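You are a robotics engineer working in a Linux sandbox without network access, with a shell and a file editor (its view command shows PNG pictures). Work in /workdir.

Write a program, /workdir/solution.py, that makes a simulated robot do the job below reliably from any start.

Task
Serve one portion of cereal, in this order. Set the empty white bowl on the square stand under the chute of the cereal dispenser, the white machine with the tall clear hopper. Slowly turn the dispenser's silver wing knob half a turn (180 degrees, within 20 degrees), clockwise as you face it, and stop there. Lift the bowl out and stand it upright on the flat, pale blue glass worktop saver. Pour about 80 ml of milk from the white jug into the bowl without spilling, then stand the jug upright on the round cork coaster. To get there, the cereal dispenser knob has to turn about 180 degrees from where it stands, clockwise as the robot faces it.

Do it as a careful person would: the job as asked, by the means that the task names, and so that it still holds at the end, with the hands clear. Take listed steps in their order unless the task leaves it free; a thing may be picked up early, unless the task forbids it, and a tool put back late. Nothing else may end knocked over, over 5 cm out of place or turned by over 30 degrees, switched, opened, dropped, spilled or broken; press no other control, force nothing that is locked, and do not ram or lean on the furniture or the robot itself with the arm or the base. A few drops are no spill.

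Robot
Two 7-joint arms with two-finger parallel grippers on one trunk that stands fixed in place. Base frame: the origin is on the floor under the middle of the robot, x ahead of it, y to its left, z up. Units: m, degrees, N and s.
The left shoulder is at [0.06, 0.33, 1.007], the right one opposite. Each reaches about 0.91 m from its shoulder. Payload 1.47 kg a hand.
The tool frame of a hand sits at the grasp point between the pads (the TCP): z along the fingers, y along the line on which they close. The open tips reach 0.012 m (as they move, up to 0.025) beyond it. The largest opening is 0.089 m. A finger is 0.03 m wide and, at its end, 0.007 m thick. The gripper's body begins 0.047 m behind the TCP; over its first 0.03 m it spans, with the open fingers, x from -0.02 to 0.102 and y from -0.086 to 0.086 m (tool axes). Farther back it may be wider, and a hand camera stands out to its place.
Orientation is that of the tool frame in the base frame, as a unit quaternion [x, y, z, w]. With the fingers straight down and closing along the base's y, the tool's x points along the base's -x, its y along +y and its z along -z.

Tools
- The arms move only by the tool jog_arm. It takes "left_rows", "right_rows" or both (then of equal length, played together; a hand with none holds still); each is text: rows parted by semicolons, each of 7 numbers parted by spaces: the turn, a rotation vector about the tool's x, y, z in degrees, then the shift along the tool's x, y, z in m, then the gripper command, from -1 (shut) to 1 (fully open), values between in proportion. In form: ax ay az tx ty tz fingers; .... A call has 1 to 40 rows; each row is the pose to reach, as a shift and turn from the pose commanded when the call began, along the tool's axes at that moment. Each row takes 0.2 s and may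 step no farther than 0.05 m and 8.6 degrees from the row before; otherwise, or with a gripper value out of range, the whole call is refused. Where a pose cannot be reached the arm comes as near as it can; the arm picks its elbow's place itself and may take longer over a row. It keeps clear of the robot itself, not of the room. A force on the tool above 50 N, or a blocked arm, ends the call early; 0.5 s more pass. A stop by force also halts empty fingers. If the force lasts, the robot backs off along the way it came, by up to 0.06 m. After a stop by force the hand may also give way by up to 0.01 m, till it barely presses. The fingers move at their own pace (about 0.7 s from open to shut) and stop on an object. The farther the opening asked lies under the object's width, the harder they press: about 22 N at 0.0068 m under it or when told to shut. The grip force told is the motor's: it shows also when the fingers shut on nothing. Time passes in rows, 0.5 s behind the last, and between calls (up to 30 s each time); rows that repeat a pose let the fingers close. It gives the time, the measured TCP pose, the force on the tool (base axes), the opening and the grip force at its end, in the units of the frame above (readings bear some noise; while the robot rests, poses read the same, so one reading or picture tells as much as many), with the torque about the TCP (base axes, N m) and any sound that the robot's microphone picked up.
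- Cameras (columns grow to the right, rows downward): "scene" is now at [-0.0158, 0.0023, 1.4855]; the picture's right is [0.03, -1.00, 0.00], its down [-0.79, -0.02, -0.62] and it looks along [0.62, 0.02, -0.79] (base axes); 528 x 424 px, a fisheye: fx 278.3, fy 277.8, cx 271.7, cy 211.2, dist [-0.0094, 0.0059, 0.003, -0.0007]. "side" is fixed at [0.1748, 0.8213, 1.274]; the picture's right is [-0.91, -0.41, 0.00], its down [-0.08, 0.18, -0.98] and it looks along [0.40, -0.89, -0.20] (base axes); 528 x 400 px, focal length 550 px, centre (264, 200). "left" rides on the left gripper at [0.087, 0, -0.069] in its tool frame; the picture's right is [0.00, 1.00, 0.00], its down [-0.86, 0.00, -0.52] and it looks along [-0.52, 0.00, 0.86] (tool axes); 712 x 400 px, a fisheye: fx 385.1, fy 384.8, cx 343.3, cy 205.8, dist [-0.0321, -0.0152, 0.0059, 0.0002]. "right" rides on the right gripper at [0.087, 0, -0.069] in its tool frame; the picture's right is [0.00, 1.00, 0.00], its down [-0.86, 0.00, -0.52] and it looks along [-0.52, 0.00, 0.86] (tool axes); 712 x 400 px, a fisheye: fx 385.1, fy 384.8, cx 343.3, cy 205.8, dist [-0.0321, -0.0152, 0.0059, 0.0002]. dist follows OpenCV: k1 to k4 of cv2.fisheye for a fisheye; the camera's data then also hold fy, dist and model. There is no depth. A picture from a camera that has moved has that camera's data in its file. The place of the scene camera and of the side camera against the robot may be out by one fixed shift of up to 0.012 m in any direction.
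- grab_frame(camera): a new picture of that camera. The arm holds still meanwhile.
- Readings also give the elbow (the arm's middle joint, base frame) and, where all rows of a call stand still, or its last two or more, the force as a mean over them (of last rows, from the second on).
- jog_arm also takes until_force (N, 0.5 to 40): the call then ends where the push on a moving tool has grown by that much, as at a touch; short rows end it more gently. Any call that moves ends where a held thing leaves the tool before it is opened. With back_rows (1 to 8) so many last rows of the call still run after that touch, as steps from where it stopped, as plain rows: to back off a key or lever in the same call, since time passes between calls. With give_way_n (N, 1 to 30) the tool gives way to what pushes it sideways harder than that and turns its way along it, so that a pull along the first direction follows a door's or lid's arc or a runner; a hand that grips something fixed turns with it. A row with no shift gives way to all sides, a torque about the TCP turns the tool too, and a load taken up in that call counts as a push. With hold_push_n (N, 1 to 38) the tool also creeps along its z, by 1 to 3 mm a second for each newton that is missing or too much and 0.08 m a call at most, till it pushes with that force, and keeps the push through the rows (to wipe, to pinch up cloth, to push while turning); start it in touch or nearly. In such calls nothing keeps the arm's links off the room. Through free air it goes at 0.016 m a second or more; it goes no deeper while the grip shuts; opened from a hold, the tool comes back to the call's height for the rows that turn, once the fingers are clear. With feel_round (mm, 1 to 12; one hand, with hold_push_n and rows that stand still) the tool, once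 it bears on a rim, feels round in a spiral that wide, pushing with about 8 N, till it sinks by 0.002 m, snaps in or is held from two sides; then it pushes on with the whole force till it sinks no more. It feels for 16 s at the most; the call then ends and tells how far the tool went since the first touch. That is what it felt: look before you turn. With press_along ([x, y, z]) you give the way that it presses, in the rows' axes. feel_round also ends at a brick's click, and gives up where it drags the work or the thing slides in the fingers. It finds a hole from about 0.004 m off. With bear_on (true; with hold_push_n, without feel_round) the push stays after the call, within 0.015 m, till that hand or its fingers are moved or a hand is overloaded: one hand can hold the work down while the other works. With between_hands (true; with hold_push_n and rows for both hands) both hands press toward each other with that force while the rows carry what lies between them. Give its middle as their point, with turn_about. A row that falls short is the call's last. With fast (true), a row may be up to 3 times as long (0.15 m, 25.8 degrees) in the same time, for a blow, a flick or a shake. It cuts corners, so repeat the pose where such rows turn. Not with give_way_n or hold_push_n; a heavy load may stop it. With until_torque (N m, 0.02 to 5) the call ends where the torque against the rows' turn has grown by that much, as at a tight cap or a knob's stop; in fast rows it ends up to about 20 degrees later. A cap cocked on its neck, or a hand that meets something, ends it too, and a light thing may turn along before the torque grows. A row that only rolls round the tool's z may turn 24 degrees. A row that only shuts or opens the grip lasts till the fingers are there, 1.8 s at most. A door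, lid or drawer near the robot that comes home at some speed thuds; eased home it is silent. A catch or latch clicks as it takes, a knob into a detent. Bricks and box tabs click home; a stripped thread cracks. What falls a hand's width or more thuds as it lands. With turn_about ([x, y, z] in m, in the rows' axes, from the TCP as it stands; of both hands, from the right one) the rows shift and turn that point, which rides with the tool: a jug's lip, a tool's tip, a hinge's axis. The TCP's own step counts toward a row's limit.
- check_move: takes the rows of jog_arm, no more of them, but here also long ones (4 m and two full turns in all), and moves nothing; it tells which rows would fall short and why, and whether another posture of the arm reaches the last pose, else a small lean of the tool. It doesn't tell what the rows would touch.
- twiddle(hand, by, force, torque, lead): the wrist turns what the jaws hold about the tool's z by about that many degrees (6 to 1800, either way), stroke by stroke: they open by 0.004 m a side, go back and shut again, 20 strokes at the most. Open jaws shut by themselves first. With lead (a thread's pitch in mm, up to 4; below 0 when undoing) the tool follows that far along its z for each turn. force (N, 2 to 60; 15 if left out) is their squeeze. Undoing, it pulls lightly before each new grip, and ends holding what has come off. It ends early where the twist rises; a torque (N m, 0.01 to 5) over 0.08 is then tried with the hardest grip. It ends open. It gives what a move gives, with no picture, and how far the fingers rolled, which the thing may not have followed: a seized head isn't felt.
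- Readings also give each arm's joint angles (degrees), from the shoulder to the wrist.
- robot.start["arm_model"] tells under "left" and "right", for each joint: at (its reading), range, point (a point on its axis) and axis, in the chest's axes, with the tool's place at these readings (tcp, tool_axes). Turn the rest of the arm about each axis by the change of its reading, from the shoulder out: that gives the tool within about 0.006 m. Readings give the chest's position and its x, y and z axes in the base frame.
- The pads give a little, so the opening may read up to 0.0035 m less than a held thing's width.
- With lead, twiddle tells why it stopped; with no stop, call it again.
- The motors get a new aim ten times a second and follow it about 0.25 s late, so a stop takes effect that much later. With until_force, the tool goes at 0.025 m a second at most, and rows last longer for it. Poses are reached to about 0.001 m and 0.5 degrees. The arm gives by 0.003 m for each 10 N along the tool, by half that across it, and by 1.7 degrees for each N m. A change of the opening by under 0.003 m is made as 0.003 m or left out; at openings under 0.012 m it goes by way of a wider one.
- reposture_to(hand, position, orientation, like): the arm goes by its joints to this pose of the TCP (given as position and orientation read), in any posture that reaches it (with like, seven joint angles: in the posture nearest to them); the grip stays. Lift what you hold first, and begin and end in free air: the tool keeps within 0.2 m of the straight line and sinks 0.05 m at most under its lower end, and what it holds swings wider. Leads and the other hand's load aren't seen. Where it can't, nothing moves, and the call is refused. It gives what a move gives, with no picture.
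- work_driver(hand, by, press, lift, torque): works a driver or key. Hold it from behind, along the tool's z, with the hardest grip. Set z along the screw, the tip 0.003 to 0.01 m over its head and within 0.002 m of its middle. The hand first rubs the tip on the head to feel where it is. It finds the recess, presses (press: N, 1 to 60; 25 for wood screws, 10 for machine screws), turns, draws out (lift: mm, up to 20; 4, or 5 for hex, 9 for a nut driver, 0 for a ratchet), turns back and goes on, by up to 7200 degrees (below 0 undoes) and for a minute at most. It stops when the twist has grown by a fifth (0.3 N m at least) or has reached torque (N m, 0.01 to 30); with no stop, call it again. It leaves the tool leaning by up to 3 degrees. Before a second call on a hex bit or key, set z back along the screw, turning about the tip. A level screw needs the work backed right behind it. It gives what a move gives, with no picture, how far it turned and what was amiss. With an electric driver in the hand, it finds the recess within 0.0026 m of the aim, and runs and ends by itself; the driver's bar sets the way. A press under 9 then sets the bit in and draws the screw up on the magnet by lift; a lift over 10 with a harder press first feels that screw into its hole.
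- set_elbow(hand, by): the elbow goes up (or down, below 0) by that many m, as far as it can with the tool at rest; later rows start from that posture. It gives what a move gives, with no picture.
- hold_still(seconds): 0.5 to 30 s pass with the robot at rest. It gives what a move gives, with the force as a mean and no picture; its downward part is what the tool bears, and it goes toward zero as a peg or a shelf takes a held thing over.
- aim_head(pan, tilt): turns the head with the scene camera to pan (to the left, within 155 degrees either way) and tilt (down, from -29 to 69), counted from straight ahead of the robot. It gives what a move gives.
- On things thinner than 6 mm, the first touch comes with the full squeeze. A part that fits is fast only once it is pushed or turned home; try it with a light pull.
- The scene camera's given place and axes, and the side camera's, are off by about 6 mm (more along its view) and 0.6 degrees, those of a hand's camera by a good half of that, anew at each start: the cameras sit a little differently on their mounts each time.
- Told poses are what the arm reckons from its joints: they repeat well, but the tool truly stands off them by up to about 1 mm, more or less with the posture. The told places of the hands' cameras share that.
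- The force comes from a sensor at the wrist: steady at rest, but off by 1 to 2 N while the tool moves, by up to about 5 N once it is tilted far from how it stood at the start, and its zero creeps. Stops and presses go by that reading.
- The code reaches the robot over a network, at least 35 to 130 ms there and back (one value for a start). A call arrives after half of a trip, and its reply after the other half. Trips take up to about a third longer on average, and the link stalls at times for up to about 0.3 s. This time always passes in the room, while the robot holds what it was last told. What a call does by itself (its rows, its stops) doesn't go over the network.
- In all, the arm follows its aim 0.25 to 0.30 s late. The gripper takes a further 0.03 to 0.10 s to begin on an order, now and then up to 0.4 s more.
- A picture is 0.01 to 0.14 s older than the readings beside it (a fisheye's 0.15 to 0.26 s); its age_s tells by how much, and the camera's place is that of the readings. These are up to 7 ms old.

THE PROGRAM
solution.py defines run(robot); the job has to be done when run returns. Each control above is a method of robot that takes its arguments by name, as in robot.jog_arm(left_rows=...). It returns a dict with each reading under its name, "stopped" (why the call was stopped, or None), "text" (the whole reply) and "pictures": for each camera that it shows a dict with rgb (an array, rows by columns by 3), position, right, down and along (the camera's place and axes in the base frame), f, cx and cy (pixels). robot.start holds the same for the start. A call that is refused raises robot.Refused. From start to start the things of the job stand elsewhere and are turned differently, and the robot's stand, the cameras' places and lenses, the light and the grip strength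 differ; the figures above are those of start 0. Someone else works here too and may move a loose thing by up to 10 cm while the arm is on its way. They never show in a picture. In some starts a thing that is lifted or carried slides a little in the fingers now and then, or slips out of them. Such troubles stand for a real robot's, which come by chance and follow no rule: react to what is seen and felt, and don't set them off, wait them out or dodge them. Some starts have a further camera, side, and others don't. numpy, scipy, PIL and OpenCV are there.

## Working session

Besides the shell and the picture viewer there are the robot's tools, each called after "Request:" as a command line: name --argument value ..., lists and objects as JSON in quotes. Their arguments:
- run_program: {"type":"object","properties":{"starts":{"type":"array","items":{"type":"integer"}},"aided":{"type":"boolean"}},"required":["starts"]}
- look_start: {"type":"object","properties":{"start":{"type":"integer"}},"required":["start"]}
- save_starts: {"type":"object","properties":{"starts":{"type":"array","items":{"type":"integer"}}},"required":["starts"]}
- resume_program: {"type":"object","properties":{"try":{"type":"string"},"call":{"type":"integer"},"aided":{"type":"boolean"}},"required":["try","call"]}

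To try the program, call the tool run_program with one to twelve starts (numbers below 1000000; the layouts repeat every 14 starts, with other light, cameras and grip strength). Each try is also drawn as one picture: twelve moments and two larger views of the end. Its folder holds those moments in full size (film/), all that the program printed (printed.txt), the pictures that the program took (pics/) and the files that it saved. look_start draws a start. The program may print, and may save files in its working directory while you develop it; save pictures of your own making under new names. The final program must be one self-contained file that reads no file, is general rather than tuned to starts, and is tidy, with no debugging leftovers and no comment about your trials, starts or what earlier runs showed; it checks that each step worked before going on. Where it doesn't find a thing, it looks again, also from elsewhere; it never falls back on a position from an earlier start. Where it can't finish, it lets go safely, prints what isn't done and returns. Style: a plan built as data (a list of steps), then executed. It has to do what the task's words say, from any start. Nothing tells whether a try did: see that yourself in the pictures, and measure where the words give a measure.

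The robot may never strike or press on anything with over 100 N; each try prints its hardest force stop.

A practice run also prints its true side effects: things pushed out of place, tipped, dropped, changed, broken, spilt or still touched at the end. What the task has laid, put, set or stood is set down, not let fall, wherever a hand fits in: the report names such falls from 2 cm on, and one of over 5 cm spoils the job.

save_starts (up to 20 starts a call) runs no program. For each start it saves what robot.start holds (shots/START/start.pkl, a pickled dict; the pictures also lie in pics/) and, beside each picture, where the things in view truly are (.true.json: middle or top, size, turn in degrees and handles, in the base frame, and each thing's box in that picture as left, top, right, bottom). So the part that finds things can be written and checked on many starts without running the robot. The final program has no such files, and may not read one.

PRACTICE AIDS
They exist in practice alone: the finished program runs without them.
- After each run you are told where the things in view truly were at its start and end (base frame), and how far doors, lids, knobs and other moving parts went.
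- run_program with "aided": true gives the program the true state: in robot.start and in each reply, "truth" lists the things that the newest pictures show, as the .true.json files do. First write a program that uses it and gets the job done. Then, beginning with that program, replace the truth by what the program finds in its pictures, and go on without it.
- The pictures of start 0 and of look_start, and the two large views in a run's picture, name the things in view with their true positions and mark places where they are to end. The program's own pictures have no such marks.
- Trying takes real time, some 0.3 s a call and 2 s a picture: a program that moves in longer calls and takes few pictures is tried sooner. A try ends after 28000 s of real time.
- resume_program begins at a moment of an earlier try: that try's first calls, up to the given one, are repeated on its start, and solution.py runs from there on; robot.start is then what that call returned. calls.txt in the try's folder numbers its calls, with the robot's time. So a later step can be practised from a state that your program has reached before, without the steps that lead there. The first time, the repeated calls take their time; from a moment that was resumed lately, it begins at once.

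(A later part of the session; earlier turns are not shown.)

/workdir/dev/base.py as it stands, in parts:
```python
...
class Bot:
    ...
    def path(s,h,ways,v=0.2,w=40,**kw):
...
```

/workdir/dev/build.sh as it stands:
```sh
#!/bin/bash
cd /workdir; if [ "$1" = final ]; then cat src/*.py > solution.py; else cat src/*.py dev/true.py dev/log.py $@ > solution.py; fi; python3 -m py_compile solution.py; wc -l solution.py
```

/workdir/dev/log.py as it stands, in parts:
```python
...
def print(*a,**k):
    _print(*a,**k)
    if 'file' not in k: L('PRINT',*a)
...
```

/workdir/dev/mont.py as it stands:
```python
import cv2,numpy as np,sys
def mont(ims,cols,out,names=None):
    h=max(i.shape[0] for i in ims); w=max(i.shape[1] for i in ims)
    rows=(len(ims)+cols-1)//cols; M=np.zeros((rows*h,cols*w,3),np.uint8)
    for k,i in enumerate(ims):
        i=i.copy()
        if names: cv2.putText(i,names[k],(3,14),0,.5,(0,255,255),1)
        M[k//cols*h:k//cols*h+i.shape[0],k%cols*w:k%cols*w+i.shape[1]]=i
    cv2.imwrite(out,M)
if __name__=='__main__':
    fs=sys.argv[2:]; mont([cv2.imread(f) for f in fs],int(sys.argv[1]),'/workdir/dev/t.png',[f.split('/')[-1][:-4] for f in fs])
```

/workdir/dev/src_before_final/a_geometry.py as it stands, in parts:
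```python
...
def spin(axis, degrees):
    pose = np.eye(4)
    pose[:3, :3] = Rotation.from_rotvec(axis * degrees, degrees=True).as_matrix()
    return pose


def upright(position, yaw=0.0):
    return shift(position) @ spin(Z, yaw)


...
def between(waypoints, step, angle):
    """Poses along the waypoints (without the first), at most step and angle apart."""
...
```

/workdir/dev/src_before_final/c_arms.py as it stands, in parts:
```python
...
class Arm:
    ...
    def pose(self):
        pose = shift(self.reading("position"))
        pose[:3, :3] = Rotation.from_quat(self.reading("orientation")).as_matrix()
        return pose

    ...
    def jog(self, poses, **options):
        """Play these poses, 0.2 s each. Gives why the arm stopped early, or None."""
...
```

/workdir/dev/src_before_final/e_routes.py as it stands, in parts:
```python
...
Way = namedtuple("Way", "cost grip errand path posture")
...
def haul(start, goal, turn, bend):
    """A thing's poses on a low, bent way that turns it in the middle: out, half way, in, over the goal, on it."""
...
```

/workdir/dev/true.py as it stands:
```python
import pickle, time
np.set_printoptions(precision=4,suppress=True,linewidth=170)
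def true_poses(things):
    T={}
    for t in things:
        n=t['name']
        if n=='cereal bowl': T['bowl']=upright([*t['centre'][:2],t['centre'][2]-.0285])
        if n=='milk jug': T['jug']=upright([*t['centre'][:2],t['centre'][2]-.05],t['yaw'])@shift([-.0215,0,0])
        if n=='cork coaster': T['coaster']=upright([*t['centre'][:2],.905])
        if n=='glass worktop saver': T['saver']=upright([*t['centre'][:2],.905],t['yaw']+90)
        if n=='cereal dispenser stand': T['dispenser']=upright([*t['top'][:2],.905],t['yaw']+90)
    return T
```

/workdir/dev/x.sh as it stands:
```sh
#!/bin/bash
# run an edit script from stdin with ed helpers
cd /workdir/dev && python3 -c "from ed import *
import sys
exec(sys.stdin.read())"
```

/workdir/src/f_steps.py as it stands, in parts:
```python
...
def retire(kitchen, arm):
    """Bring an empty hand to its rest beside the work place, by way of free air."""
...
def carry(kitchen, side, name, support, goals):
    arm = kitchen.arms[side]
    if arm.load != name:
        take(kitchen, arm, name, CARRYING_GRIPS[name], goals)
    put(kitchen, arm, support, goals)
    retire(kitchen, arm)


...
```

View /workdir/dev/t.png

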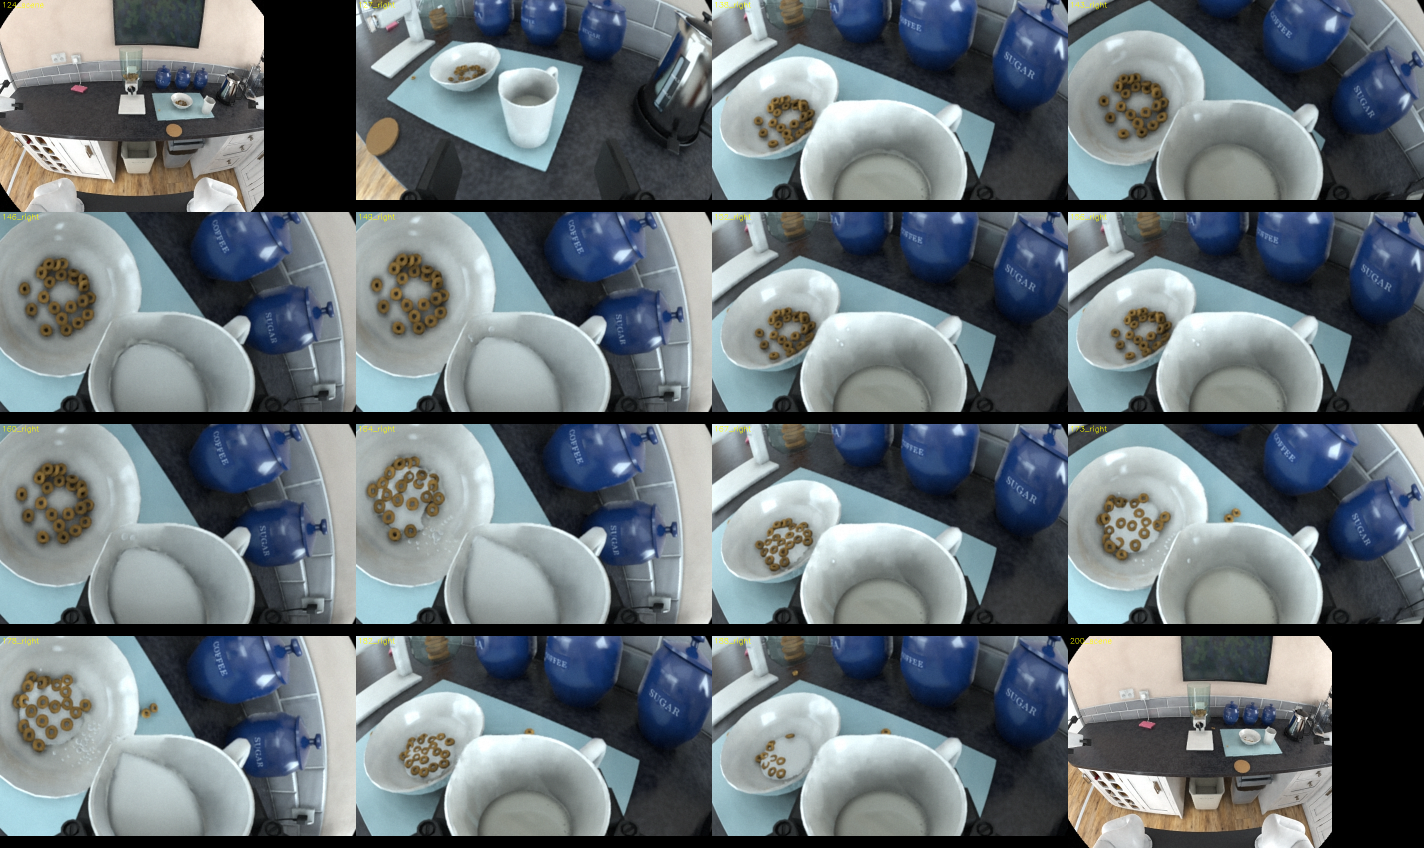

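```bash
cd /workdir; cat dev/lib.py | head -40; cat > dev/t40.py <<'E'
import pickle,glob,numpy as np,sys
def recs(d):
    f=open(d+'/views.pkl','rb')
    while True:
        try: yield pickle.load(f)
        except EOFError: return
out=[]
for d in sorted(sum([glob.glob(f'/workdir/runs/{p}_start*') for p in sys.argv[1:]],[])):
    m=(9,None)
    for r in recs(d):
        for s,(load,g,o) in r['arms'].items():
            if load and 'dispenser' in r['things']:
                from scipy.spatial.transform import Rotation as R
                T=np.eye(4); T[:3,3]=r['readings'][s+'_position']; T[:3,:3]=R.from_quat(r['readings'][s+'_orientation']).as_matrix()
                P=T@np.linalg.inv(g[0]); e=P[0,3]-(r['things']['dispenser'][0,3]-0.302)
                if e<m[0]: m=(round(e*1000)/1000,load)
    out.append(f"{d.split('_start')[-1]}:{m[0]*1000:.0f}{m[1][0]}")
print(' '.join(out))
E
python3 dev/t40.py 014 015 016 017; cat dev/t31.py
```

```text
import glob,json,pickle,sys,time,os
for f in sorted(glob.glob('/workdir/src/*.py')): exec(compile(open(f).read(),f,'exec'))
np.set_printoptions(precision=4,suppress=True,linewidth=170)
from mont import mont
def loadpic(path):
    c=json.load(open(path+'.json'))
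    c={k:(np.array(v) if isinstance(v,list) else v) for k,v in c.items()}
    c['rgb']=cv2.imread(path+'.png')[:,:,::-1].copy(); return c
def true_poses(things):
    T={}
    for t in things:
        n=t['name']
        if n=='cereal bowl': T['bowl']=upright([*t['centre'][:2],t['centre'][2]-.0285])
        if n=='milk jug': T['jug']=upright([*t['centre'][:2],t['centre'][2]-.05],t['yaw'])@shift([-.0215,0,0])
        if n=='cork coaster': T['coaster']=upright([*t['centre'][:2],.905])
        if n=='glass worktop saver': T['saver']=upright([*t['centre'][:2],.905],t['yaw']+90)
        if n=='cereal dispenser stand': T['dispenser']=upright([*t['top'][:2],.905],t['yaw']+90)
    return T
def start_truth(s):
    L=[]
    for f in glob.glob(f'/workdir/shots/{s%14}/pics/*.true.json')+glob.glob(f'/workdir/shots/{s%14+14}/pics/*.true.json'): L+=json.load(open(f))['things']
    return true_poses(L)
def tool_from_cam(pic):
    C=View(pic).camera
    M=shift([.087,0,-.069]); M[:3,:3]=np.array([[0,1,0],[-.856,0,-.517],[-.517,0,.856]]).T
    return C@inverse(M)
def draw(pic,view,items,s=2,crop=None):
    im=cv2.resize(pic['rgb'][:,:,::-1],None,fx=s,fy=s,interpolation=cv2.INTER_CUBIC)
    allp=[]
    for look,pose in items:
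        p,n=view.outline(look.parts,pose,blockers=look.blockers); uv=view.pixels(p); fr=view.is_free(uv); allp.append(uv)
        for a,f in zip((uv+.5)*s-.5,fr): cv2.circle(im,tuple(np.round(a*8).astype(int).tolist()),8,(0,0,255) if f else (255,128,0),-1,cv2.LINE_AA,3)
    if crop:
        a=np.vstack(allp); lo=np.maximum(a.min(0)-crop,0)*s; hi=(a.max(0)+crop)*s
        im=im[int(lo[1]):int(hi[1]),int(lo[0]):int(hi[0])]
    return im
def calibrate0(pic,tool):
    view=View(pic); own=inverse(view.camera)@tool; view.camera=np.eye(4)
    look=Look([moved(own,p) for p in FINGER_ENDS],[moved(own,p) for p in FINGER_LINKS],BLACK)
    return inverse(fit(view,look,np.eye(4),(.0022,.0022,.004,.25,.25,.25)).pose)
29:77j 30:95j 31:99j 32:85j 33:77j 34:87j 35:90j 37:100j 38:35j 39:39j 40:83j 41:99j 42:83j 43:73j 44:92j 45:98j 46:88j 49:89j 100:92j 101:103j 102:83j 103:77j 104:86j 105:91j 106:36j 107:41j 108:36j 109:36j 110:39j 111:99j 112:84j
import os; os.environ['OMP_NUM_THREADS']=os.environ['OPENBLAS_NUM_THREADS']='1'
from lib import *
def free(k,name,pose):
    pts=np.vstack([edge_points(q,0.02) for q in (BULK.get(name) or SUPPORTS[name])])
    P=moved(pose,pts)
    if P[:,0].min()<0.41 or P[:,0].max()>0.93: return False
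    parts=[]
    for o,T in k.things.items():
        if o==name: continue
        on=name in PORTABLE and o=='saver' and k.floor(place_of(k.things[name]))>WORKTOP+.001
        if on: 
            if np.any(np.abs(place_of(inverse(T)@pose)[:2])>(0.105,0.165)): return False
            continue
        for q in BULK.get(o,[])+SUPPORTS.get(o,[]):
            Q=moved(T,q); parts.append(np.vstack([Q,Q*(1,1,0)+(0,0,WORKTOP-.01)]) if o in SUPPORTS and any(q is s for s in SUPPORTS[o]) else Q)
    return Obstacles(parts).gap(P).min()>0.008 and Obstacles([moved(k.things[o],q) for o in KEEP_OUT for q in KEEP_OUT[o] if o!=name]).gap(P).min()>0
def shove(k,name,rng):
    for _ in range(200):
        a,d=rng.uniform(0,6.283),rng.uniform(.04,.1)
        P=shift((d*np.cos(a),d*np.sin(a),0))@k.things[name]@spin(Z,rng.uniform(-20,20)*(name!='saver'))
        if free(k,name,P): k.things[name]=P; return f"{name}->{np.round(place_of(P)[:2],2).tolist()} y{yaw_of(P):.0f}"
    return 'none'
def sim(seed):
    rng=np.random.default_rng(seed); s=seed%14
    k=sim_kitchen(s); L,R=k.arms['left'],k.arms['right']
    case=['bowl0','jug0','coaster0','saver0','jug4','bowl4','jug0','bowl0'][(seed//14)%8]
    note=shove(k,case[:-1],rng) if case[-1]=='0' else ''
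    cs=[]
    def go(arm,n,goals,grips=None,er=None):
        w=choose_way(k,arm,n,grips or CARRYING_GRIPS[n],goals(k),er and er(k)); k.things[n]=w.path[-1]; cs.append(round(w.cost))
    try:
        for i in range(4):
            if not jug_is_parked(k): go(R,'jug',parking_places)
        go(L,'bowl',stand_places)
        route=knob_route(k.things['dispenser'],0,180)
        if k.obstacles(L,leaving_out='dispenser').sweep(np.array(route),hand_points(KNOB_OPENING)).min()<.005 or not np.isfinite(postures_for(k,L,np.array([route]))[0][0]): raise NoWay('knob')
        go(R,'bowl',saver_places)
        if case[-1]=='4': note=shove(k,case[:-1],rng)
        for i in range(3):
            try: go(R,'jug',coaster_places,POURING_GRIPS,pouring_errands); break
            except NoWay:
                cs.append('repark'); go(R,'jug',parking_places)
        else: raise NoWay('pour')
        return f"ok {seed} {case} {note} {cs}"
    except NoWay as e: return f"FAIL {seed} {case} {note} {cs} {e}"
if __name__=='__main__':
    for seed in (range(int(sys.argv[1]),int(sys.argv[2]),2) if sys.argv[1]!='l' else map(int,sys.argv[2:])): print(sim(seed),flush=True)
```

```bash
cd /workdir; dev/x.sh <<'E'
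sub(E,'''def haul(start, goal, turn, bend):
    """A thing's poses on a low, bent way that turns it in the middle: out, half way, in, over the goal, on it."""
''','''def haul(start, goal, turn, bend, front):
    """A thing's poses on a low, bent way that turns it in the middle: out, half way, in, over the goal, on it.

    The way keeps behind x = front, and so off the worktop's edge.
    """
''')
sub(E,'''    return [upright(out, yaw), upright((out''','''    out[0], into[0] = max(out[0], front), max(into[0], front)
    return [upright(out, yaw), upright((out''')
sub(E,'''    best = Way(np.inf, None, None, None, None)
''','''    front = min(pose[0, 3] for pose in kitchen.things.values())
    best = Way(np.inf, None, None, None, None)
''')
sub(E,'haul(path[-1], goal, turn, bend))','haul(path[-1], goal, turn, bend, front))')
sub(F,'''        before, stroke = arm.pose, min(90, degrees - kitchen.turned)
        stopped = arm.jog(between([before, before @ spin(Z, stroke)], 1, 3), until_torque=1.0)
''','''        before, stroke = arm.pose, min(45, degrees - kitchen.turned)
        stopped = arm.jog(between([before, before @ spin(Z, stroke)], 1, 1.2), until_torque=1.0)
''')
E
(python3 dev/t31.py 0 112 > dev/mc0.txt 2>&1 &) ; timeout 560 python3 dev/t31.py 1 112 > dev/mc1.txt 2>&1; sleep 5; cat dev/mc0.txt dev/mc1.txt | grep -c "^ok"; grep -v "^ok" dev/mc0.txt dev/mc1.txt | head; wc -l dev/mc?.txt
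```

```text
80
dev/mc0.txt:FAIL 78 bowl4 bowl->[0.62, -0.21] y163 [11, 25, 35, 'repark', 2, 'repark', 2, 'repark', 2] pour
  40 dev/mc0.txt
  41 dev/mc1.txt
  81 total
```

```bash
cd /workdir; dev/x.sh <<'E'
sub(F,'''            retire(kitchen, arm)
            carry(kitchen, side, "jug", "saver", parking_places)
            return
''','''            retire(kitchen, arm)
            carry(kitchen, side, "jug", "saver", parking_places)
            carry(kitchen, side, "bowl", "saver", saver_places)
            return
''')
E
cat dev/t16.py; sleep 200; tail -n +41 dev/mc0.txt | cut -c1-110
```

```text
from lib import *
for s in range(int(sys.argv[1]),14,2):
    k=sim_kitchen(s); L,R=k.arms['left'],k.arms['right']
    if s==0: print(L.posture)
    for arm,n,grips,goals,er in((R,'jug',None,parking_places,None),(L,'bowl',None,stand_places,None),(R,'bowl',None,saver_places,None),(R,'jug',POURING_GRIPS,coaster_places,pouring_errands)):
        t=time.time()
        try:
            w=choose_way(k,arm,n,grips or CARRYING_GRIPS[n],goals(k),er and er(k)); k.things[n]=w.path[-1]
            print(s,n,f'{time.time()-t:.1f}s',describe(w))
        except NoWay as e: print(s,e,f'{time.time()-t:.1f}s'); break
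ok 80 bowl4 bowl->[0.7, -0.3] y143 [30, 4, 26, 35, 31]
ok 82 bowl4 bowl->[0.79, -0.36] y131 [8, 26, 33, 38]
ok 84 jug0 jug->[0.5, -0.06] y-29 [6, 28, 35, 24]
ok 86 jug0 jug->[0.46, -0.01] y24 [6, 29, 33, 26]
ok 88 jug0 jug->[0.51, 0.08] y5 [3, 25, 35, 27]
ok 90 jug0 jug->[0.46, -0.07] y-29 [6, 26, 33, 26]
ok 92 jug0 jug->[0.46, 0.06] y117 [9, 25, 35, 27]
ok 94 jug0 jug->[0.53, 0.21] y-85 [30, 6, 26, 35, 27]
ok 96 jug0 jug->[0.57, -0.07] y101 [11, 26, 32, 25]
ok 98 bowl0 bowl->[0.83, 0.23] y-17 [8, 32, 32, 29]
ok 100 bowl0 bowl->[0.79, 0.27] y-8 [7, 30, 32, 23]
ok 102 bowl0 bowl->[0.64, 0.5] y13 [4, 25, 35, 27]
ok 104 bowl0 bowl->[0.62, 0.28] y-11 [5, 26, 33, 26]
ok 106 bowl0 bowl->[0.59, 0.32] y-15 [11, 25, 35, 27]
ok 108 bowl0 bowl->[0.74, 0.38] y-15 [30, 4, 28, 35, 25]
ok 110 bowl0 bowl->[0.63, 0.24] y9 [8, 26, 33, 28]
```

```bash
cd /workdir; export OMP_NUM_THREADS=1 OPENBLAS_NUM_THREADS=1; (python3 dev/t16.py 0 > dev/n0.txt 2>&1 &); python3 dev/t16.py 1 > dev/n1.txt 2>&1; sleep 15; cat dev/n0.txt dev/n1.txt | grep -a "e[0-9]\|no clear" | cut -c1-120 | sort -n; grep -c . dev/n0.txt dev/n1.txt; dev/build.sh
```

```text
0 jug 6.2s c29 g2.0 e90 (20,15,up)>(73,15,up) yaw30 q[-6, -13, -33, 136, 90, 52, -123]
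1 jug 5.6s c27 g0.0 e90 (24,15,up)>(80,15,up) yaw45 q[21, -34, -53, 144, 75, 35, -119]
2 jug 4.2s c23 g2.0 e90 (32,15,up)>(43,15,up) yaw0 q[4, 19, -64, 113, 91, 92, -122]
3 jug 6.0s c26 g0.0 e90 (24,15,up)>(65,15,up) yaw30 q[21, -33, -53, 144, 75, 36, -119]
4 jug 5.6s c27 g0.0 e90 (24,15,up)>(65,15,up) yaw30 q[21, -33, -53, 144, 75, 35, -119]
5 the right arm has no clear way with the jug 0.1s
6 jug 5.1s c26 g2.0 e90 (20,15,up)>(43,15,up) yaw0 q[-19, -9, -32, 133, 85, 63, -122]
7 jug 5.2s c24 g2.0 e90 (32,15,up)>(43,15,up) yaw0 q[33, -7, -72, 127, 83, 62, -122]
8 jug 5.3s c27 g0.0 e90 (24,15,up)>(65,15,up) yaw30 q[21, -33, -53, 144, 75, 35, -119]
9 jug 6.1s c29 g2.0 e90 (32,15,up)>(58,15,up) yaw15 q[-26, -2, -26, 126, 80, 76, -123]
10 jug 7.7s c35 g2.0 e90 (7,15,up)>(73,15,up) yaw30 q[48, -61, -49, 168, 40, -31, -75]
11 jug 4.6s c24 g0.0 e90 (24,15,up)>(65,15,up) yaw30 q[33, -28, -53, 140, 89, 28, -125]
12 jug 5.9s c28 g2.0 e90 (32,15,up)>(58,15,up) yaw15 q[-39, 6, -19, 118, 79, 82, -123]
13 jug 8.9s c40 g0.0 e45 (-36,15,up)>(-25,15,up) yaw-60 q[-34, -22, 41, 141, -97, 33, 127]
dev/n0.txt:29
dev/n1.txt:28
1630 solution.py
```

Request:
run_program --starts '[2013,2014,2015,2016,2017,2018,2019,2021,2022,2024,2025,2026]'

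```text
start 2013: the program ran to its end; ended at 339 s after 178 calls; force stops 0; side effects: none; picture: runs/018_start2013/film.png
truly, at the start (base frame, m): cereal bowl middle [0.743, 0.404, 0.933], turned -4.0 degrees; cereal dispenser stand top [0.755, 0.12, 0.916], turned -90.0 degrees; cereal dispenser knob middle [0.712, 0.12, 1.064], turned to 0.0 degrees (shut 0.0, open 360.0); glass worktop saver middle [0.76, -0.23, 0.907], turned -88.0 degrees; milk jug middle [0.575, 0.106, 0.955], turned 10.0 degrees; cork coaster middle [0.55, -0.12, 0.908], turned -90.0 degrees
truly, at the end (base frame, m): cereal bowl middle [0.748, -0.172, 0.938], turned -33.0 degrees; cereal dispenser stand top [0.755, 0.12, 0.916], turned -90.0 degrees; cereal dispenser knob middle [0.712, 0.12, 1.064], turned to 179.8 degrees (shut 0.0, open 360.0); glass worktop saver middle [0.76, -0.23, 0.907], turned -88.0 degrees; milk jug middle [0.569, -0.109, 0.961], turned 30.0 degrees; cork coaster middle [0.55, -0.12, 0.908], turned -90.0 degrees
truly, parts that move: cereal dispenser knob turns from 0 (shut) to 360 (open) degrees: 0 at the start, 0 to 179.8 on the way, 179.8 at the end; kettle switch turns from 0 (shut) to 14 (open) degrees: 0 at the start, 0 to 0 on the way, 0 at the end; kettle lid turns from 0 (shut) to 82 (open) degrees: -0 at the start, -0 to -0 on the way, -0 at the end; wall switch of the power bank socket turns from -12 (shut) to 12 (open) degrees: 12 at the start, 12 to 12 on the way, 12 at the end; swing bin flap turns from -65 (shut) to 65 (open) degrees: 0 at the start, 0 to 0 on the way, 0 at the end
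done: knob turned by 180 degrees, 80 ml of milk poured

start 2014: the program ran to its end; ended at 374 s after 191 calls; force stops 0; side effects: none; picture: runs/018_start2014/film.png
truly, at the start (base frame, m): cereal bowl middle [0.567, 0.27, 0.933], turned -132.0 degrees; cereal dispenser stand top [0.705, -0.03, 0.916], turned -90.0 degrees; cereal dispenser knob middle [0.662, -0.03, 1.064], turned to 0.0 degrees (shut 0.0, open 360.0); glass worktop saver middle [0.71, -0.38, 0.907], turned -88.0 degrees; milk jug middle [0.493, -0.1, 0.955], turned 85.0 degrees; cork coaster middle [0.502, -0.251, 0.908], turned 99.0 degrees
truly, at the end (base frame, m): cereal bowl middle [0.696, -0.36, 0.938], turned 175.0 degrees; cereal dispenser stand top [0.705, -0.03, 0.916], turned -90.0 degrees; cereal dispenser knob middle [0.661, -0.03, 1.064], turned to 177.9 degrees (shut 0.0, open 360.0); glass worktop saver middle [0.71, -0.38, 0.907], turned -88.0 degrees; milk jug middle [0.523, -0.243, 0.961], turned 14.0 degrees; cork coaster middle [0.502, -0.251, 0.908], turned 99.0 degrees
truly, parts that move: cereal dispenser knob turns from 0 (shut) to 360 (open) degrees: 0 at the start, 0 to 179.9 on the way, 177.9 at the end; kettle lid turns from 0 (shut) to 82 (open) degrees: -0 at the start, -0 to -0 on the way, -0 at the end; swing bin flap turns from -65 (shut) to 65 (open) degrees: 0 at the start, 0 to 0 on the way, 0 at the end; kettle switch turns from 0 (shut) to 14 (open) degrees: 0 at the start, 0 to 0 on the way, 0 at the end
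move the jug out of the way of the knob: the jug has slid in the fingers
pour the milk: the jug has slid in the fingers
done: knob turned by 180 degrees, 83 ml of milk poured

start 2015: the program ran to its end; ended at 362 s after 195 calls; force stops 0; side effects: none; picture: runs/018_start2015/film.png
truly, at the start (base frame, m): cereal bowl middle [0.613, 0.451, 0.933], turned -161.0 degrees; cereal dispenser stand top [0.755, 0.07, 0.916], turned -90.0 degrees; cereal dispenser knob middle [0.712, 0.07, 1.064], turned to 0.0 degrees (shut 0.0, open 360.0); glass worktop saver middle [0.76, -0.28, 0.907], turned -88.0 degrees; milk jug middle [0.546, 0.042, 0.955], turned -110.0 degrees; cork coaster middle [0.555, -0.218, 0.908], turned 14.0 degrees
truly, at the end (base frame, m): cereal bowl middle [0.749, -0.257, 0.938], turned 166.0 degrees; cereal dispenser stand top [0.755, 0.07, 0.916], turned -90.0 degrees; cereal dispenser knob middle [0.711, 0.071, 1.064], turned to 180.1 degrees (shut 0.0, open 360.0); glass worktop saver middle [0.76, -0.28, 0.907], turned -88.0 degrees; milk jug middle [0.578, -0.212, 0.961], turned 15.0 degrees; cork coaster middle [0.555, -0.218, 0.908], turned 14.0 degrees
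truly, parts that move: cereal dispenser knob turns from 0 (shut) to 360 (open) degrees: 0 at the start, 0 to 180.1 on the way, 180.1 at the end; kettle switch turns from 0 (shut) to 14 (open) degrees: 0 at the start, 0 to 0 on the way, 0 at the end; kettle lid turns from 0 (shut) to 82 (open) degrees: -0 at the start, -0 to -0 on the way, -0 at the end; swing bin flap turns from -65 (shut) to 65 (open) degrees: 0 at the start, 0 to 0 on the way, 0 at the end
turn the knob half a turn: cannot make out how the knob stands
done: knob turned by 180 degrees, 83 ml of milk poured

start 2016: the program ran to its end; ended at 314 s after 165 calls; force stops 0; side effects: none; picture: runs/018_start2016/film.png
truly, at the start (base frame, m): cereal bowl middle [0.741, 0.258, 0.933], turned -176.0 degrees; cereal dispenser stand top [0.705, 0.02, 0.916], turned -90.0 degrees; cereal dispenser knob middle [0.662, 0.02, 1.064], turned to 0.0 degrees (shut 0.0, open 360.0); glass worktop saver middle [0.71, -0.33, 0.907], turned -88.0 degrees; milk jug middle [0.523, 0.021, 0.955], turned -39.0 degrees; cork coaster middle [0.485, -0.222, 0.908], turned -111.0 degrees
truly, at the end (base frame, m): cereal bowl middle [0.698, -0.309, 0.938], turned 131.0 degrees; cereal dispenser stand top [0.705, 0.02, 0.916], turned -90.0 degrees; cereal dispenser knob middle [0.661, 0.02, 1.064], turned to 179.8 degrees (shut 0.0, open 360.0); glass worktop saver middle [0.71, -0.33, 0.907], turned -88.0 degrees; milk jug middle [0.504, -0.212, 0.961], turned 29.0 degrees; cork coaster middle [0.485, -0.222, 0.908], turned -111.0 degrees; kettle switch middle [0.671, -0.73, 0.943], turned to 0.0 degrees (shut 0.0, open 14.0)
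truly, parts that move: cereal dispenser knob turns from 0 (shut) to 360 (open) degrees: 0 at the start, 0 to 179.8 on the way, 179.8 at the end; kettle switch turns from 0 (shut) to 14 (open) degrees: 0 at the start, 0 to 0 on the way, 0 at the end; kettle lid turns from 0 (shut) to 82 (open) degrees: -0 at the start, -0 to -0 on the way, -0 at the end; wall switch of the power bank socket turns from -12 (shut) to 12 (open) degrees: 12 at the start, 12 to 12 on the way, 12 at the end; swing bin flap turns from -65 (shut) to 65 (open) degrees: 0 at the start, 0 to 0 on the way, 0 at the end
done: knob turned by 180 degrees, 83 ml of milk poured

start 2017: the program ran to its end; ended at 332 s after 164 calls; force stops 0; side effects: none; picture: runs/018_start2017/film.png
truly, at the start (base frame, m): cereal bowl middle [0.568, 0.446, 0.933], turned -143.0 degrees; cereal dispenser stand top [0.705, 0.07, 0.916], turned -90.0 degrees; cereal dispenser knob middle [0.662, 0.07, 1.064], turned to 0.0 degrees (shut 0.0, open 360.0); glass worktop saver middle [0.71, -0.28, 0.907], turned -88.0 degrees; milk jug middle [0.548, 0.038, 0.955], turned 101.0 degrees; cork coaster middle [0.477, -0.158, 0.908], turned 84.0 degrees
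truly, at the end (base frame, m): cereal bowl middle [0.697, -0.26, 0.938], turned -173.0 degrees; cereal dispenser stand top [0.705, 0.07, 0.916], turned -90.0 degrees; cereal dispenser knob middle [0.661, 0.07, 1.064], turned to 180.0 degrees (shut 0.0, open 360.0); glass worktop saver middle [0.71, -0.28, 0.907], turned -88.0 degrees; milk jug middle [0.49, -0.144, 0.961], turned 44.0 degrees; cork coaster middle [0.477, -0.158, 0.908], turned 84.0 degrees; kettle switch middle [0.671, -0.68, 0.943], turned to 0.0 degrees (shut 0.0, open 14.0)
truly, parts that move: cereal dispenser knob turns from 0 (shut) to 360 (open) degrees: 0 at the start, -0.1 to 180 on the way, 180 at the end; kettle switch turns from 0 (shut) to 14 (open) degrees: 0 at the start, 0 to 0 on the way, 0 at the end; kettle lid turns from 0 (shut) to 82 (open) degrees: -0 at the start, -0 to -0 on the way, -0 at the end; swing bin flap turns from -65 (shut) to 65 (open) degrees: 0 at the start, 0 to 0 on the way, 0 at the end
done: knob turned by 180 degrees, 83 ml of milk poured

start 2018: the program ran to its end; ended at 327 s after 167 calls; force stops 0; side effects: none; picture: runs/018_start2018/film.png
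truly, at the start (base frame, m): cereal bowl middle [0.755, 0.336, 0.933], turned 89.0 degrees; cereal dispenser stand top [0.705, -0.03, 0.916], turned -90.0 degrees; cereal dispenser knob middle [0.662, -0.03, 1.064], turned to 0.0 degrees (shut 0.0, open 360.0); glass worktop saver middle [0.71, -0.38, 0.907], turned -88.0 degrees; milk jug middle [0.518, 0.029, 0.955], turned 19.0 degrees; cork coaster middle [0.505, -0.364, 0.908], turned 165.0 degrees
truly, at the end (base frame, m): cereal bowl middle [0.698, -0.359, 0.938], turned 29.0 degrees; cereal dispenser stand top [0.705, -0.03, 0.916], turned -90.0 degrees; cereal dispenser knob middle [0.661, -0.03, 1.064], turned to 179.9 degrees (shut 0.0, open 360.0); glass worktop saver middle [0.71, -0.38, 0.907], turned -88.0 degrees; milk jug middle [0.526, -0.364, 0.961], turned 0.0 degrees; cork coaster middle [0.505, -0.364, 0.908], turned 165.0 degrees
truly, parts that move: cereal dispenser knob turns from 0 (shut) to 360 (open) degrees: 0 at the start, 0 to 179.9 on the way, 179.9 at the end; kettle switch turns from 0 (shut) to 14 (open) degrees: 0 at the start, 0 to 0 on the way, 0 at the end; kettle lid turns from 0 (shut) to 82 (open) degrees: -0 at the start, -0 to -0 on the way, -0 at the end; wall switch of the power bank socket turns from -12 (shut) to 12 (open) degrees: 12 at the start, 12 to 12 on the way, 12 at the end; second worktop socket switch turns from -7 (shut) to 7 (open) degrees: 7 at the start, 7 to 7 on the way, 7 at the end; worktop socket switch turns from -7 (shut) to 7 (open) degrees: -7 at the start, -7 to -7 on the way, -7 at the end; swing bin flap turns from -65 (shut) to 65 (open) degrees: 0 at the start, 0 to 0 on the way, 0 at the end
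done: knob turned by 180 degrees, 82 ml of milk poured

start 2019: the program ran to its end; ended at 350 s after 179 calls; force stops 0; side effects: none; picture: runs/018_start2019/film.png
truly, at the start (base frame, m): cereal bowl middle [0.675, 0.434, 0.933], turned -34.0 degrees; cereal dispenser stand top [0.705, 0.07, 0.916], turned -90.0 degrees; cereal dispenser knob middle [0.662, 0.07, 1.064], turned to 0.0 degrees (shut 0.0, open 360.0); glass worktop saver middle [0.71, -0.28, 0.907], turned -88.0 degrees; milk jug middle [0.537, 0.124, 0.955], turned 45.0 degrees; cork coaster middle [0.5, -0.303, 0.908], turned -8.0 degrees
truly, at the end (base frame, m): cereal bowl middle [0.701, -0.261, 0.938], turned -86.0 degrees; cereal dispenser stand top [0.702, 0.07, 0.916], turned -90.0 degrees; cereal dispenser knob middle [0.659, 0.07, 1.064], turned to 180.8 degrees (shut 0.0, open 360.0); glass worktop saver middle [0.71, -0.28, 0.907], turned -88.0 degrees; milk jug middle [0.521, -0.296, 0.961], turned 30.0 degrees; cork coaster middle [0.5, -0.303, 0.908], turned -8.0 degrees; kettle switch middle [0.671, -0.68, 0.943], turned to 0.0 degrees (shut 0.0, open 14.0)
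truly, parts that move: cereal dispenser knob turns from 0 (shut) to 360 (open) degrees: 0 at the start, 0 to 180.8 on the way, 180.8 at the end; kettle switch turns from 0 (shut) to 14 (open) degrees: 0 at the start, 0 to 0 on the way, 0 at the end; kettle lid turns from 0 (shut) to 82 (open) degrees: -0 at the start, -0 to -0 on the way, -0 at the end; wall switch of the power bank socket turns from -12 (shut) to 12 (open) degrees: 12 at the start, 12 to 12 on the way, 12 at the end; swing bin flap turns from -65 (shut) to 65 (open) degrees: 0 at the start, 0 to 0 on the way, 0 at the end
pour the milk: the jug has slid in the fingers
done: knob turned by 180 degrees, 80 ml of milk poured

start 2021: the program ran to its end; ended at 349 s after 188 calls; force stops 0; side effects: none; picture: runs/018_start2021/film.png
truly, at the start (base frame, m): cereal bowl middle [0.732, 0.309, 0.933], turned 157.0 degrees; cereal dispenser stand top [0.705, 0.02, 0.916], turned -90.0 degrees; cereal dispenser knob middle [0.662, 0.02, 1.064], turned to 0.0 degrees (shut 0.0, open 360.0); glass worktop saver middle [0.71, -0.33, 0.907], turned -88.0 degrees; milk jug middle [0.545, 0.03, 0.955], turned 175.0 degrees; cork coaster middle [0.479, -0.269, 0.908], turned 99.0 degrees
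truly, at the end (base frame, m): cereal bowl middle [0.699, -0.309, 0.938], turned 83.0 degrees; cereal dispenser stand top [0.705, 0.019, 0.916], turned -90.0 degrees; cereal dispenser knob middle [0.662, 0.019, 1.064], turned to 179.9 degrees (shut 0.0, open 360.0); glass worktop saver middle [0.71, -0.33, 0.907], turned -88.0 degrees; milk jug middle [0.499, -0.262, 0.961], turned 15.0 degrees; cork coaster middle [0.479, -0.269, 0.908], turned 99.0 degrees; kettle switch middle [0.671, -0.73, 0.943], turned to 0.0 degrees (shut 0.0, open 14.0)
truly, parts that move: cereal dispenser knob turns from 0 (shut) to 360 (open) degrees: 0 at the start, 0 to 179.9 on the way, 179.9 at the end; kettle switch turns from 0 (shut) to 14 (open) degrees: 0 at the start, 0 to 0 on the way, 0 at the end; kettle lid turns from 0 (shut) to 82 (open) degrees: -0 at the start, -0 to -0 on the way, -0 at the end; wall switch of the power bank socket turns from -12 (shut) to 12 (open) degrees: 12 at the start, 12 to 12 on the way, 12 at the end; swing bin flap turns from -65 (shut) to 65 (open) degrees: 0 at the start, 0 to 0 on the way, 0 at the end
done: knob turned by 180 degrees, 81 ml of milk poured

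start 2022: the program ran to its end; ended at 328 s after 160 calls; force stops 0; side effects: none; picture: runs/018_start2022/film.png
truly, at the start (base frame, m): cereal bowl middle [0.58, 0.35, 0.933], turned -86.0 degrees; cereal dispenser stand top [0.705, -0.03, 0.916], turned -90.0 degrees; cereal dispenser knob middle [0.662, -0.03, 1.064], turned to 0.0 degrees (shut 0.0, open 360.0); glass worktop saver middle [0.71, -0.38, 0.907], turned -88.0 degrees; milk jug middle [0.511, 0.009, 0.955], turned -26.0 degrees; cork coaster middle [0.488, -0.372, 0.908], turned 28.0 degrees
truly, at the end (base frame, m): cereal bowl middle [0.7, -0.36, 0.938], turned -116.0 degrees; cereal dispenser stand top [0.705, -0.029, 0.916], turned -90.0 degrees; cereal dispenser knob middle [0.661, -0.029, 1.064], turned to 179.7 degrees (shut 0.0, open 360.0); glass worktop saver middle [0.71, -0.38, 0.907], turned -88.0 degrees; milk jug middle [0.511, -0.371, 0.961], turned 0.0 degrees; cork coaster middle [0.488, -0.372, 0.908], turned 28.0 degrees
truly, parts that move: cereal dispenser knob turns from 0 (shut) to 360 (open) degrees: 0 at the start, 0 to 179.7 on the way, 179.7 at the end; kettle switch turns from 0 (shut) to 14 (open) degrees: 0 at the start, 0 to 0 on the way, 0 at the end; kettle lid turns from 0 (shut) to 82 (open) degrees: -0 at the start, -0 to -0 on the way, -0 at the end; swing bin flap turns from -65 (shut) to 65 (open) degrees: 0 at the start, 0 to 0 on the way, 0 at the end
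done: knob turned by 180 degrees, 80 ml of milk poured

start 2024: the program ran to its end; ended at 320 s after 161 calls; force stops 0; side effects: none; picture: runs/018_start2024/film.png
truly, at the start (base frame, m): cereal bowl middle [0.551, 0.327, 0.933], turned 8.0 degrees; cereal dispenser stand top [0.705, 0.07, 0.916], turned -90.0 degrees; cereal dispenser knob middle [0.662, 0.07, 1.064], turned to 0.0 degrees (shut 0.0, open 360.0); glass worktop saver middle [0.71, -0.28, 0.907], turned -88.0 degrees; milk jug middle [0.48, 0.049, 0.955], turned 103.0 degrees; cork coaster middle [0.5, -0.17, 0.908], turned -90.0 degrees
truly, at the end (base frame, m): cereal bowl middle [0.698, -0.262, 0.938], turned -22.0 degrees; cereal dispenser stand top [0.705, 0.07, 0.916], turned -90.0 degrees; cereal dispenser knob middle [0.661, 0.07, 1.064], turned to 180.1 degrees (shut 0.0, open 360.0); glass worktop saver middle [0.71, -0.28, 0.907], turned -88.0 degrees; milk jug middle [0.513, -0.156, 0.961], turned 45.0 degrees; cork coaster middle [0.5, -0.17, 0.908], turned -90.0 degrees; kettle switch middle [0.671, -0.68, 0.943], turned to 0.0 degrees (shut 0.0, open 14.0)
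truly, parts that move: cereal dispenser knob turns from 0 (shut) to 360 (open) degrees: 0 at the start, 0 to 180.1 on the way, 180.1 at the end; kettle switch turns from 0 (shut) to 14 (open) degrees: 0 at the start, 0 to 0 on the way, 0 at the end; kettle lid turns from 0 (shut) to 82 (open) degrees: -0 at the start, -0 to -0 on the way, -0 at the end; swing bin flap turns from -65 (shut) to 65 (open) degrees: 0 at the start, 0 to 0 on the way, 0 at the end
done: knob turned by 180 degrees, 77 ml of milk poured

start 2025: the program ran to its end; ended at 402 s after 210 calls; force stops 0; side effects: none; picture: runs/018_start2025/film.png
truly, at the start (base frame, m): cereal bowl middle [0.59, 0.238, 0.933], turned 158.0 degrees; cereal dispenser stand top [0.705, 0.02, 0.916], turned -90.0 degrees; cereal dispenser knob middle [0.662, 0.02, 1.064], turned to 0.0 degrees (shut 0.0, open 360.0); glass worktop saver middle [0.71, -0.33, 0.907], turned -88.0 degrees; milk jug middle [0.522, -0.004, 0.955], turned 96.0 degrees; cork coaster middle [0.5, -0.22, 0.908], turned -90.0 degrees; cereal dispenser middle [0.72, 0.02, 1.1], turned -90.0 degrees
truly, at the end (base frame, m): cereal bowl middle [0.699, -0.31, 0.938], turned 109.0 degrees; cereal dispenser stand top [0.703, 0.02, 0.916], turned -90.0 degrees; cereal dispenser knob middle [0.66, 0.02, 1.064], turned to 179.0 degrees (shut 0.0, open 360.0); glass worktop saver middle [0.71, -0.33, 0.907], turned -88.0 degrees; milk jug middle [0.521, -0.215, 0.961], turned 16.0 degrees; cork coaster middle [0.5, -0.22, 0.908], turned -90.0 degrees; kettle switch middle [0.671, -0.73, 0.943], turned to 0.0 degrees (shut 0.0, open 14.0)
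truly, parts that move: cereal dispenser knob turns from 0 (shut) to 360 (open) degrees: 0 at the start, -1.1 to 179 on the way, 179 at the end; kettle switch turns from 0 (shut) to 14 (open) degrees: 0 at the start, 0 to 0 on the way, 0 at the end; kettle lid turns from 0 (shut) to 82 (open) degrees: -0 at the start, -0 to -0 on the way, -0 at the end; swing bin flap turns from -65 (shut) to 65 (open) degrees: 0 at the start, 0 to 0 on the way, 0 at the end
stand the jug on the coaster: the jug has slid in the fingers
stand the jug on the coaster: the jug has slid in the fingers
stand the jug on the coaster: the jug is no longer where it was
done: knob turned by 180 degrees, 80 ml of milk poured

start 2026: the program ran to its end; ended at 396 s after 209 calls; force stops 0; side effects: none; picture: runs/018_start2026/film.png
truly, at the start (base frame, m): cereal bowl middle [0.696, 0.445, 0.933], turned -10.0 degrees; cereal dispenser stand top [0.705, 0.07, 0.916], turned -90.0 degrees; cereal dispenser knob middle [0.662, 0.07, 1.064], turned to 0.0 degrees (shut 0.0, open 360.0); glass worktop saver middle [0.71, -0.28, 0.907], turned -88.0 degrees; milk jug middle [0.524, 0.105, 0.955], turned -94.0 degrees; cork coaster middle [0.5, -0.17, 0.908], turned -90.0 degrees
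truly, at the end (base frame, m): cereal bowl middle [0.696, -0.261, 0.938], turned -66.0 degrees; cereal dispenser stand top [0.703, 0.068, 0.916], turned -89.0 degrees; cereal dispenser knob middle [0.66, 0.067, 1.064], turned to 179.4 degrees (shut 0.0, open 360.0); glass worktop saver middle [0.71, -0.28, 0.907], turned -88.0 degrees; milk jug middle [0.518, -0.161, 0.961], turned 30.0 degrees; cork coaster middle [0.5, -0.17, 0.908], turned -90.0 degrees; kettle switch middle [0.671, -0.68, 0.943], turned to 0.0 degrees (shut 0.0, open 14.0)
truly, parts that move: cereal dispenser knob turns from 0 (shut) to 360 (open) degrees: 0 at the start, 0 to 180.2 on the way, 179.4 at the end; kettle switch turns from 0 (shut) to 14 (open) degrees: 0 at the start, 0 to 0 on the way, 0 at the end; kettle lid turns from 0 (shut) to 82 (open) degrees: -0 at the start, -0 to -0 on the way, -0 at the end; swing bin flap turns from -65 (shut) to 65 (open) degrees: 0 at the start, 0 to 0 on the way, 0 at the end; wall switch of the power bank socket turns from -12 (shut) to 12 (open) degrees: 12 at the start, 12 to 12 on the way, 12 at the end; second worktop socket switch turns from -7 (shut) to 7 (open) degrees: 7 at the start, 7 to 7 on the way, 7 at the end; worktop socket switch turns from -7 (shut) to 7 (open) degrees: -7 at the start, -7 to -7 on the way, -7 at the end
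set the bowl on the stand: the bowl meets something
done: knob turned by 180 degrees, 81 ml of milk poured
```

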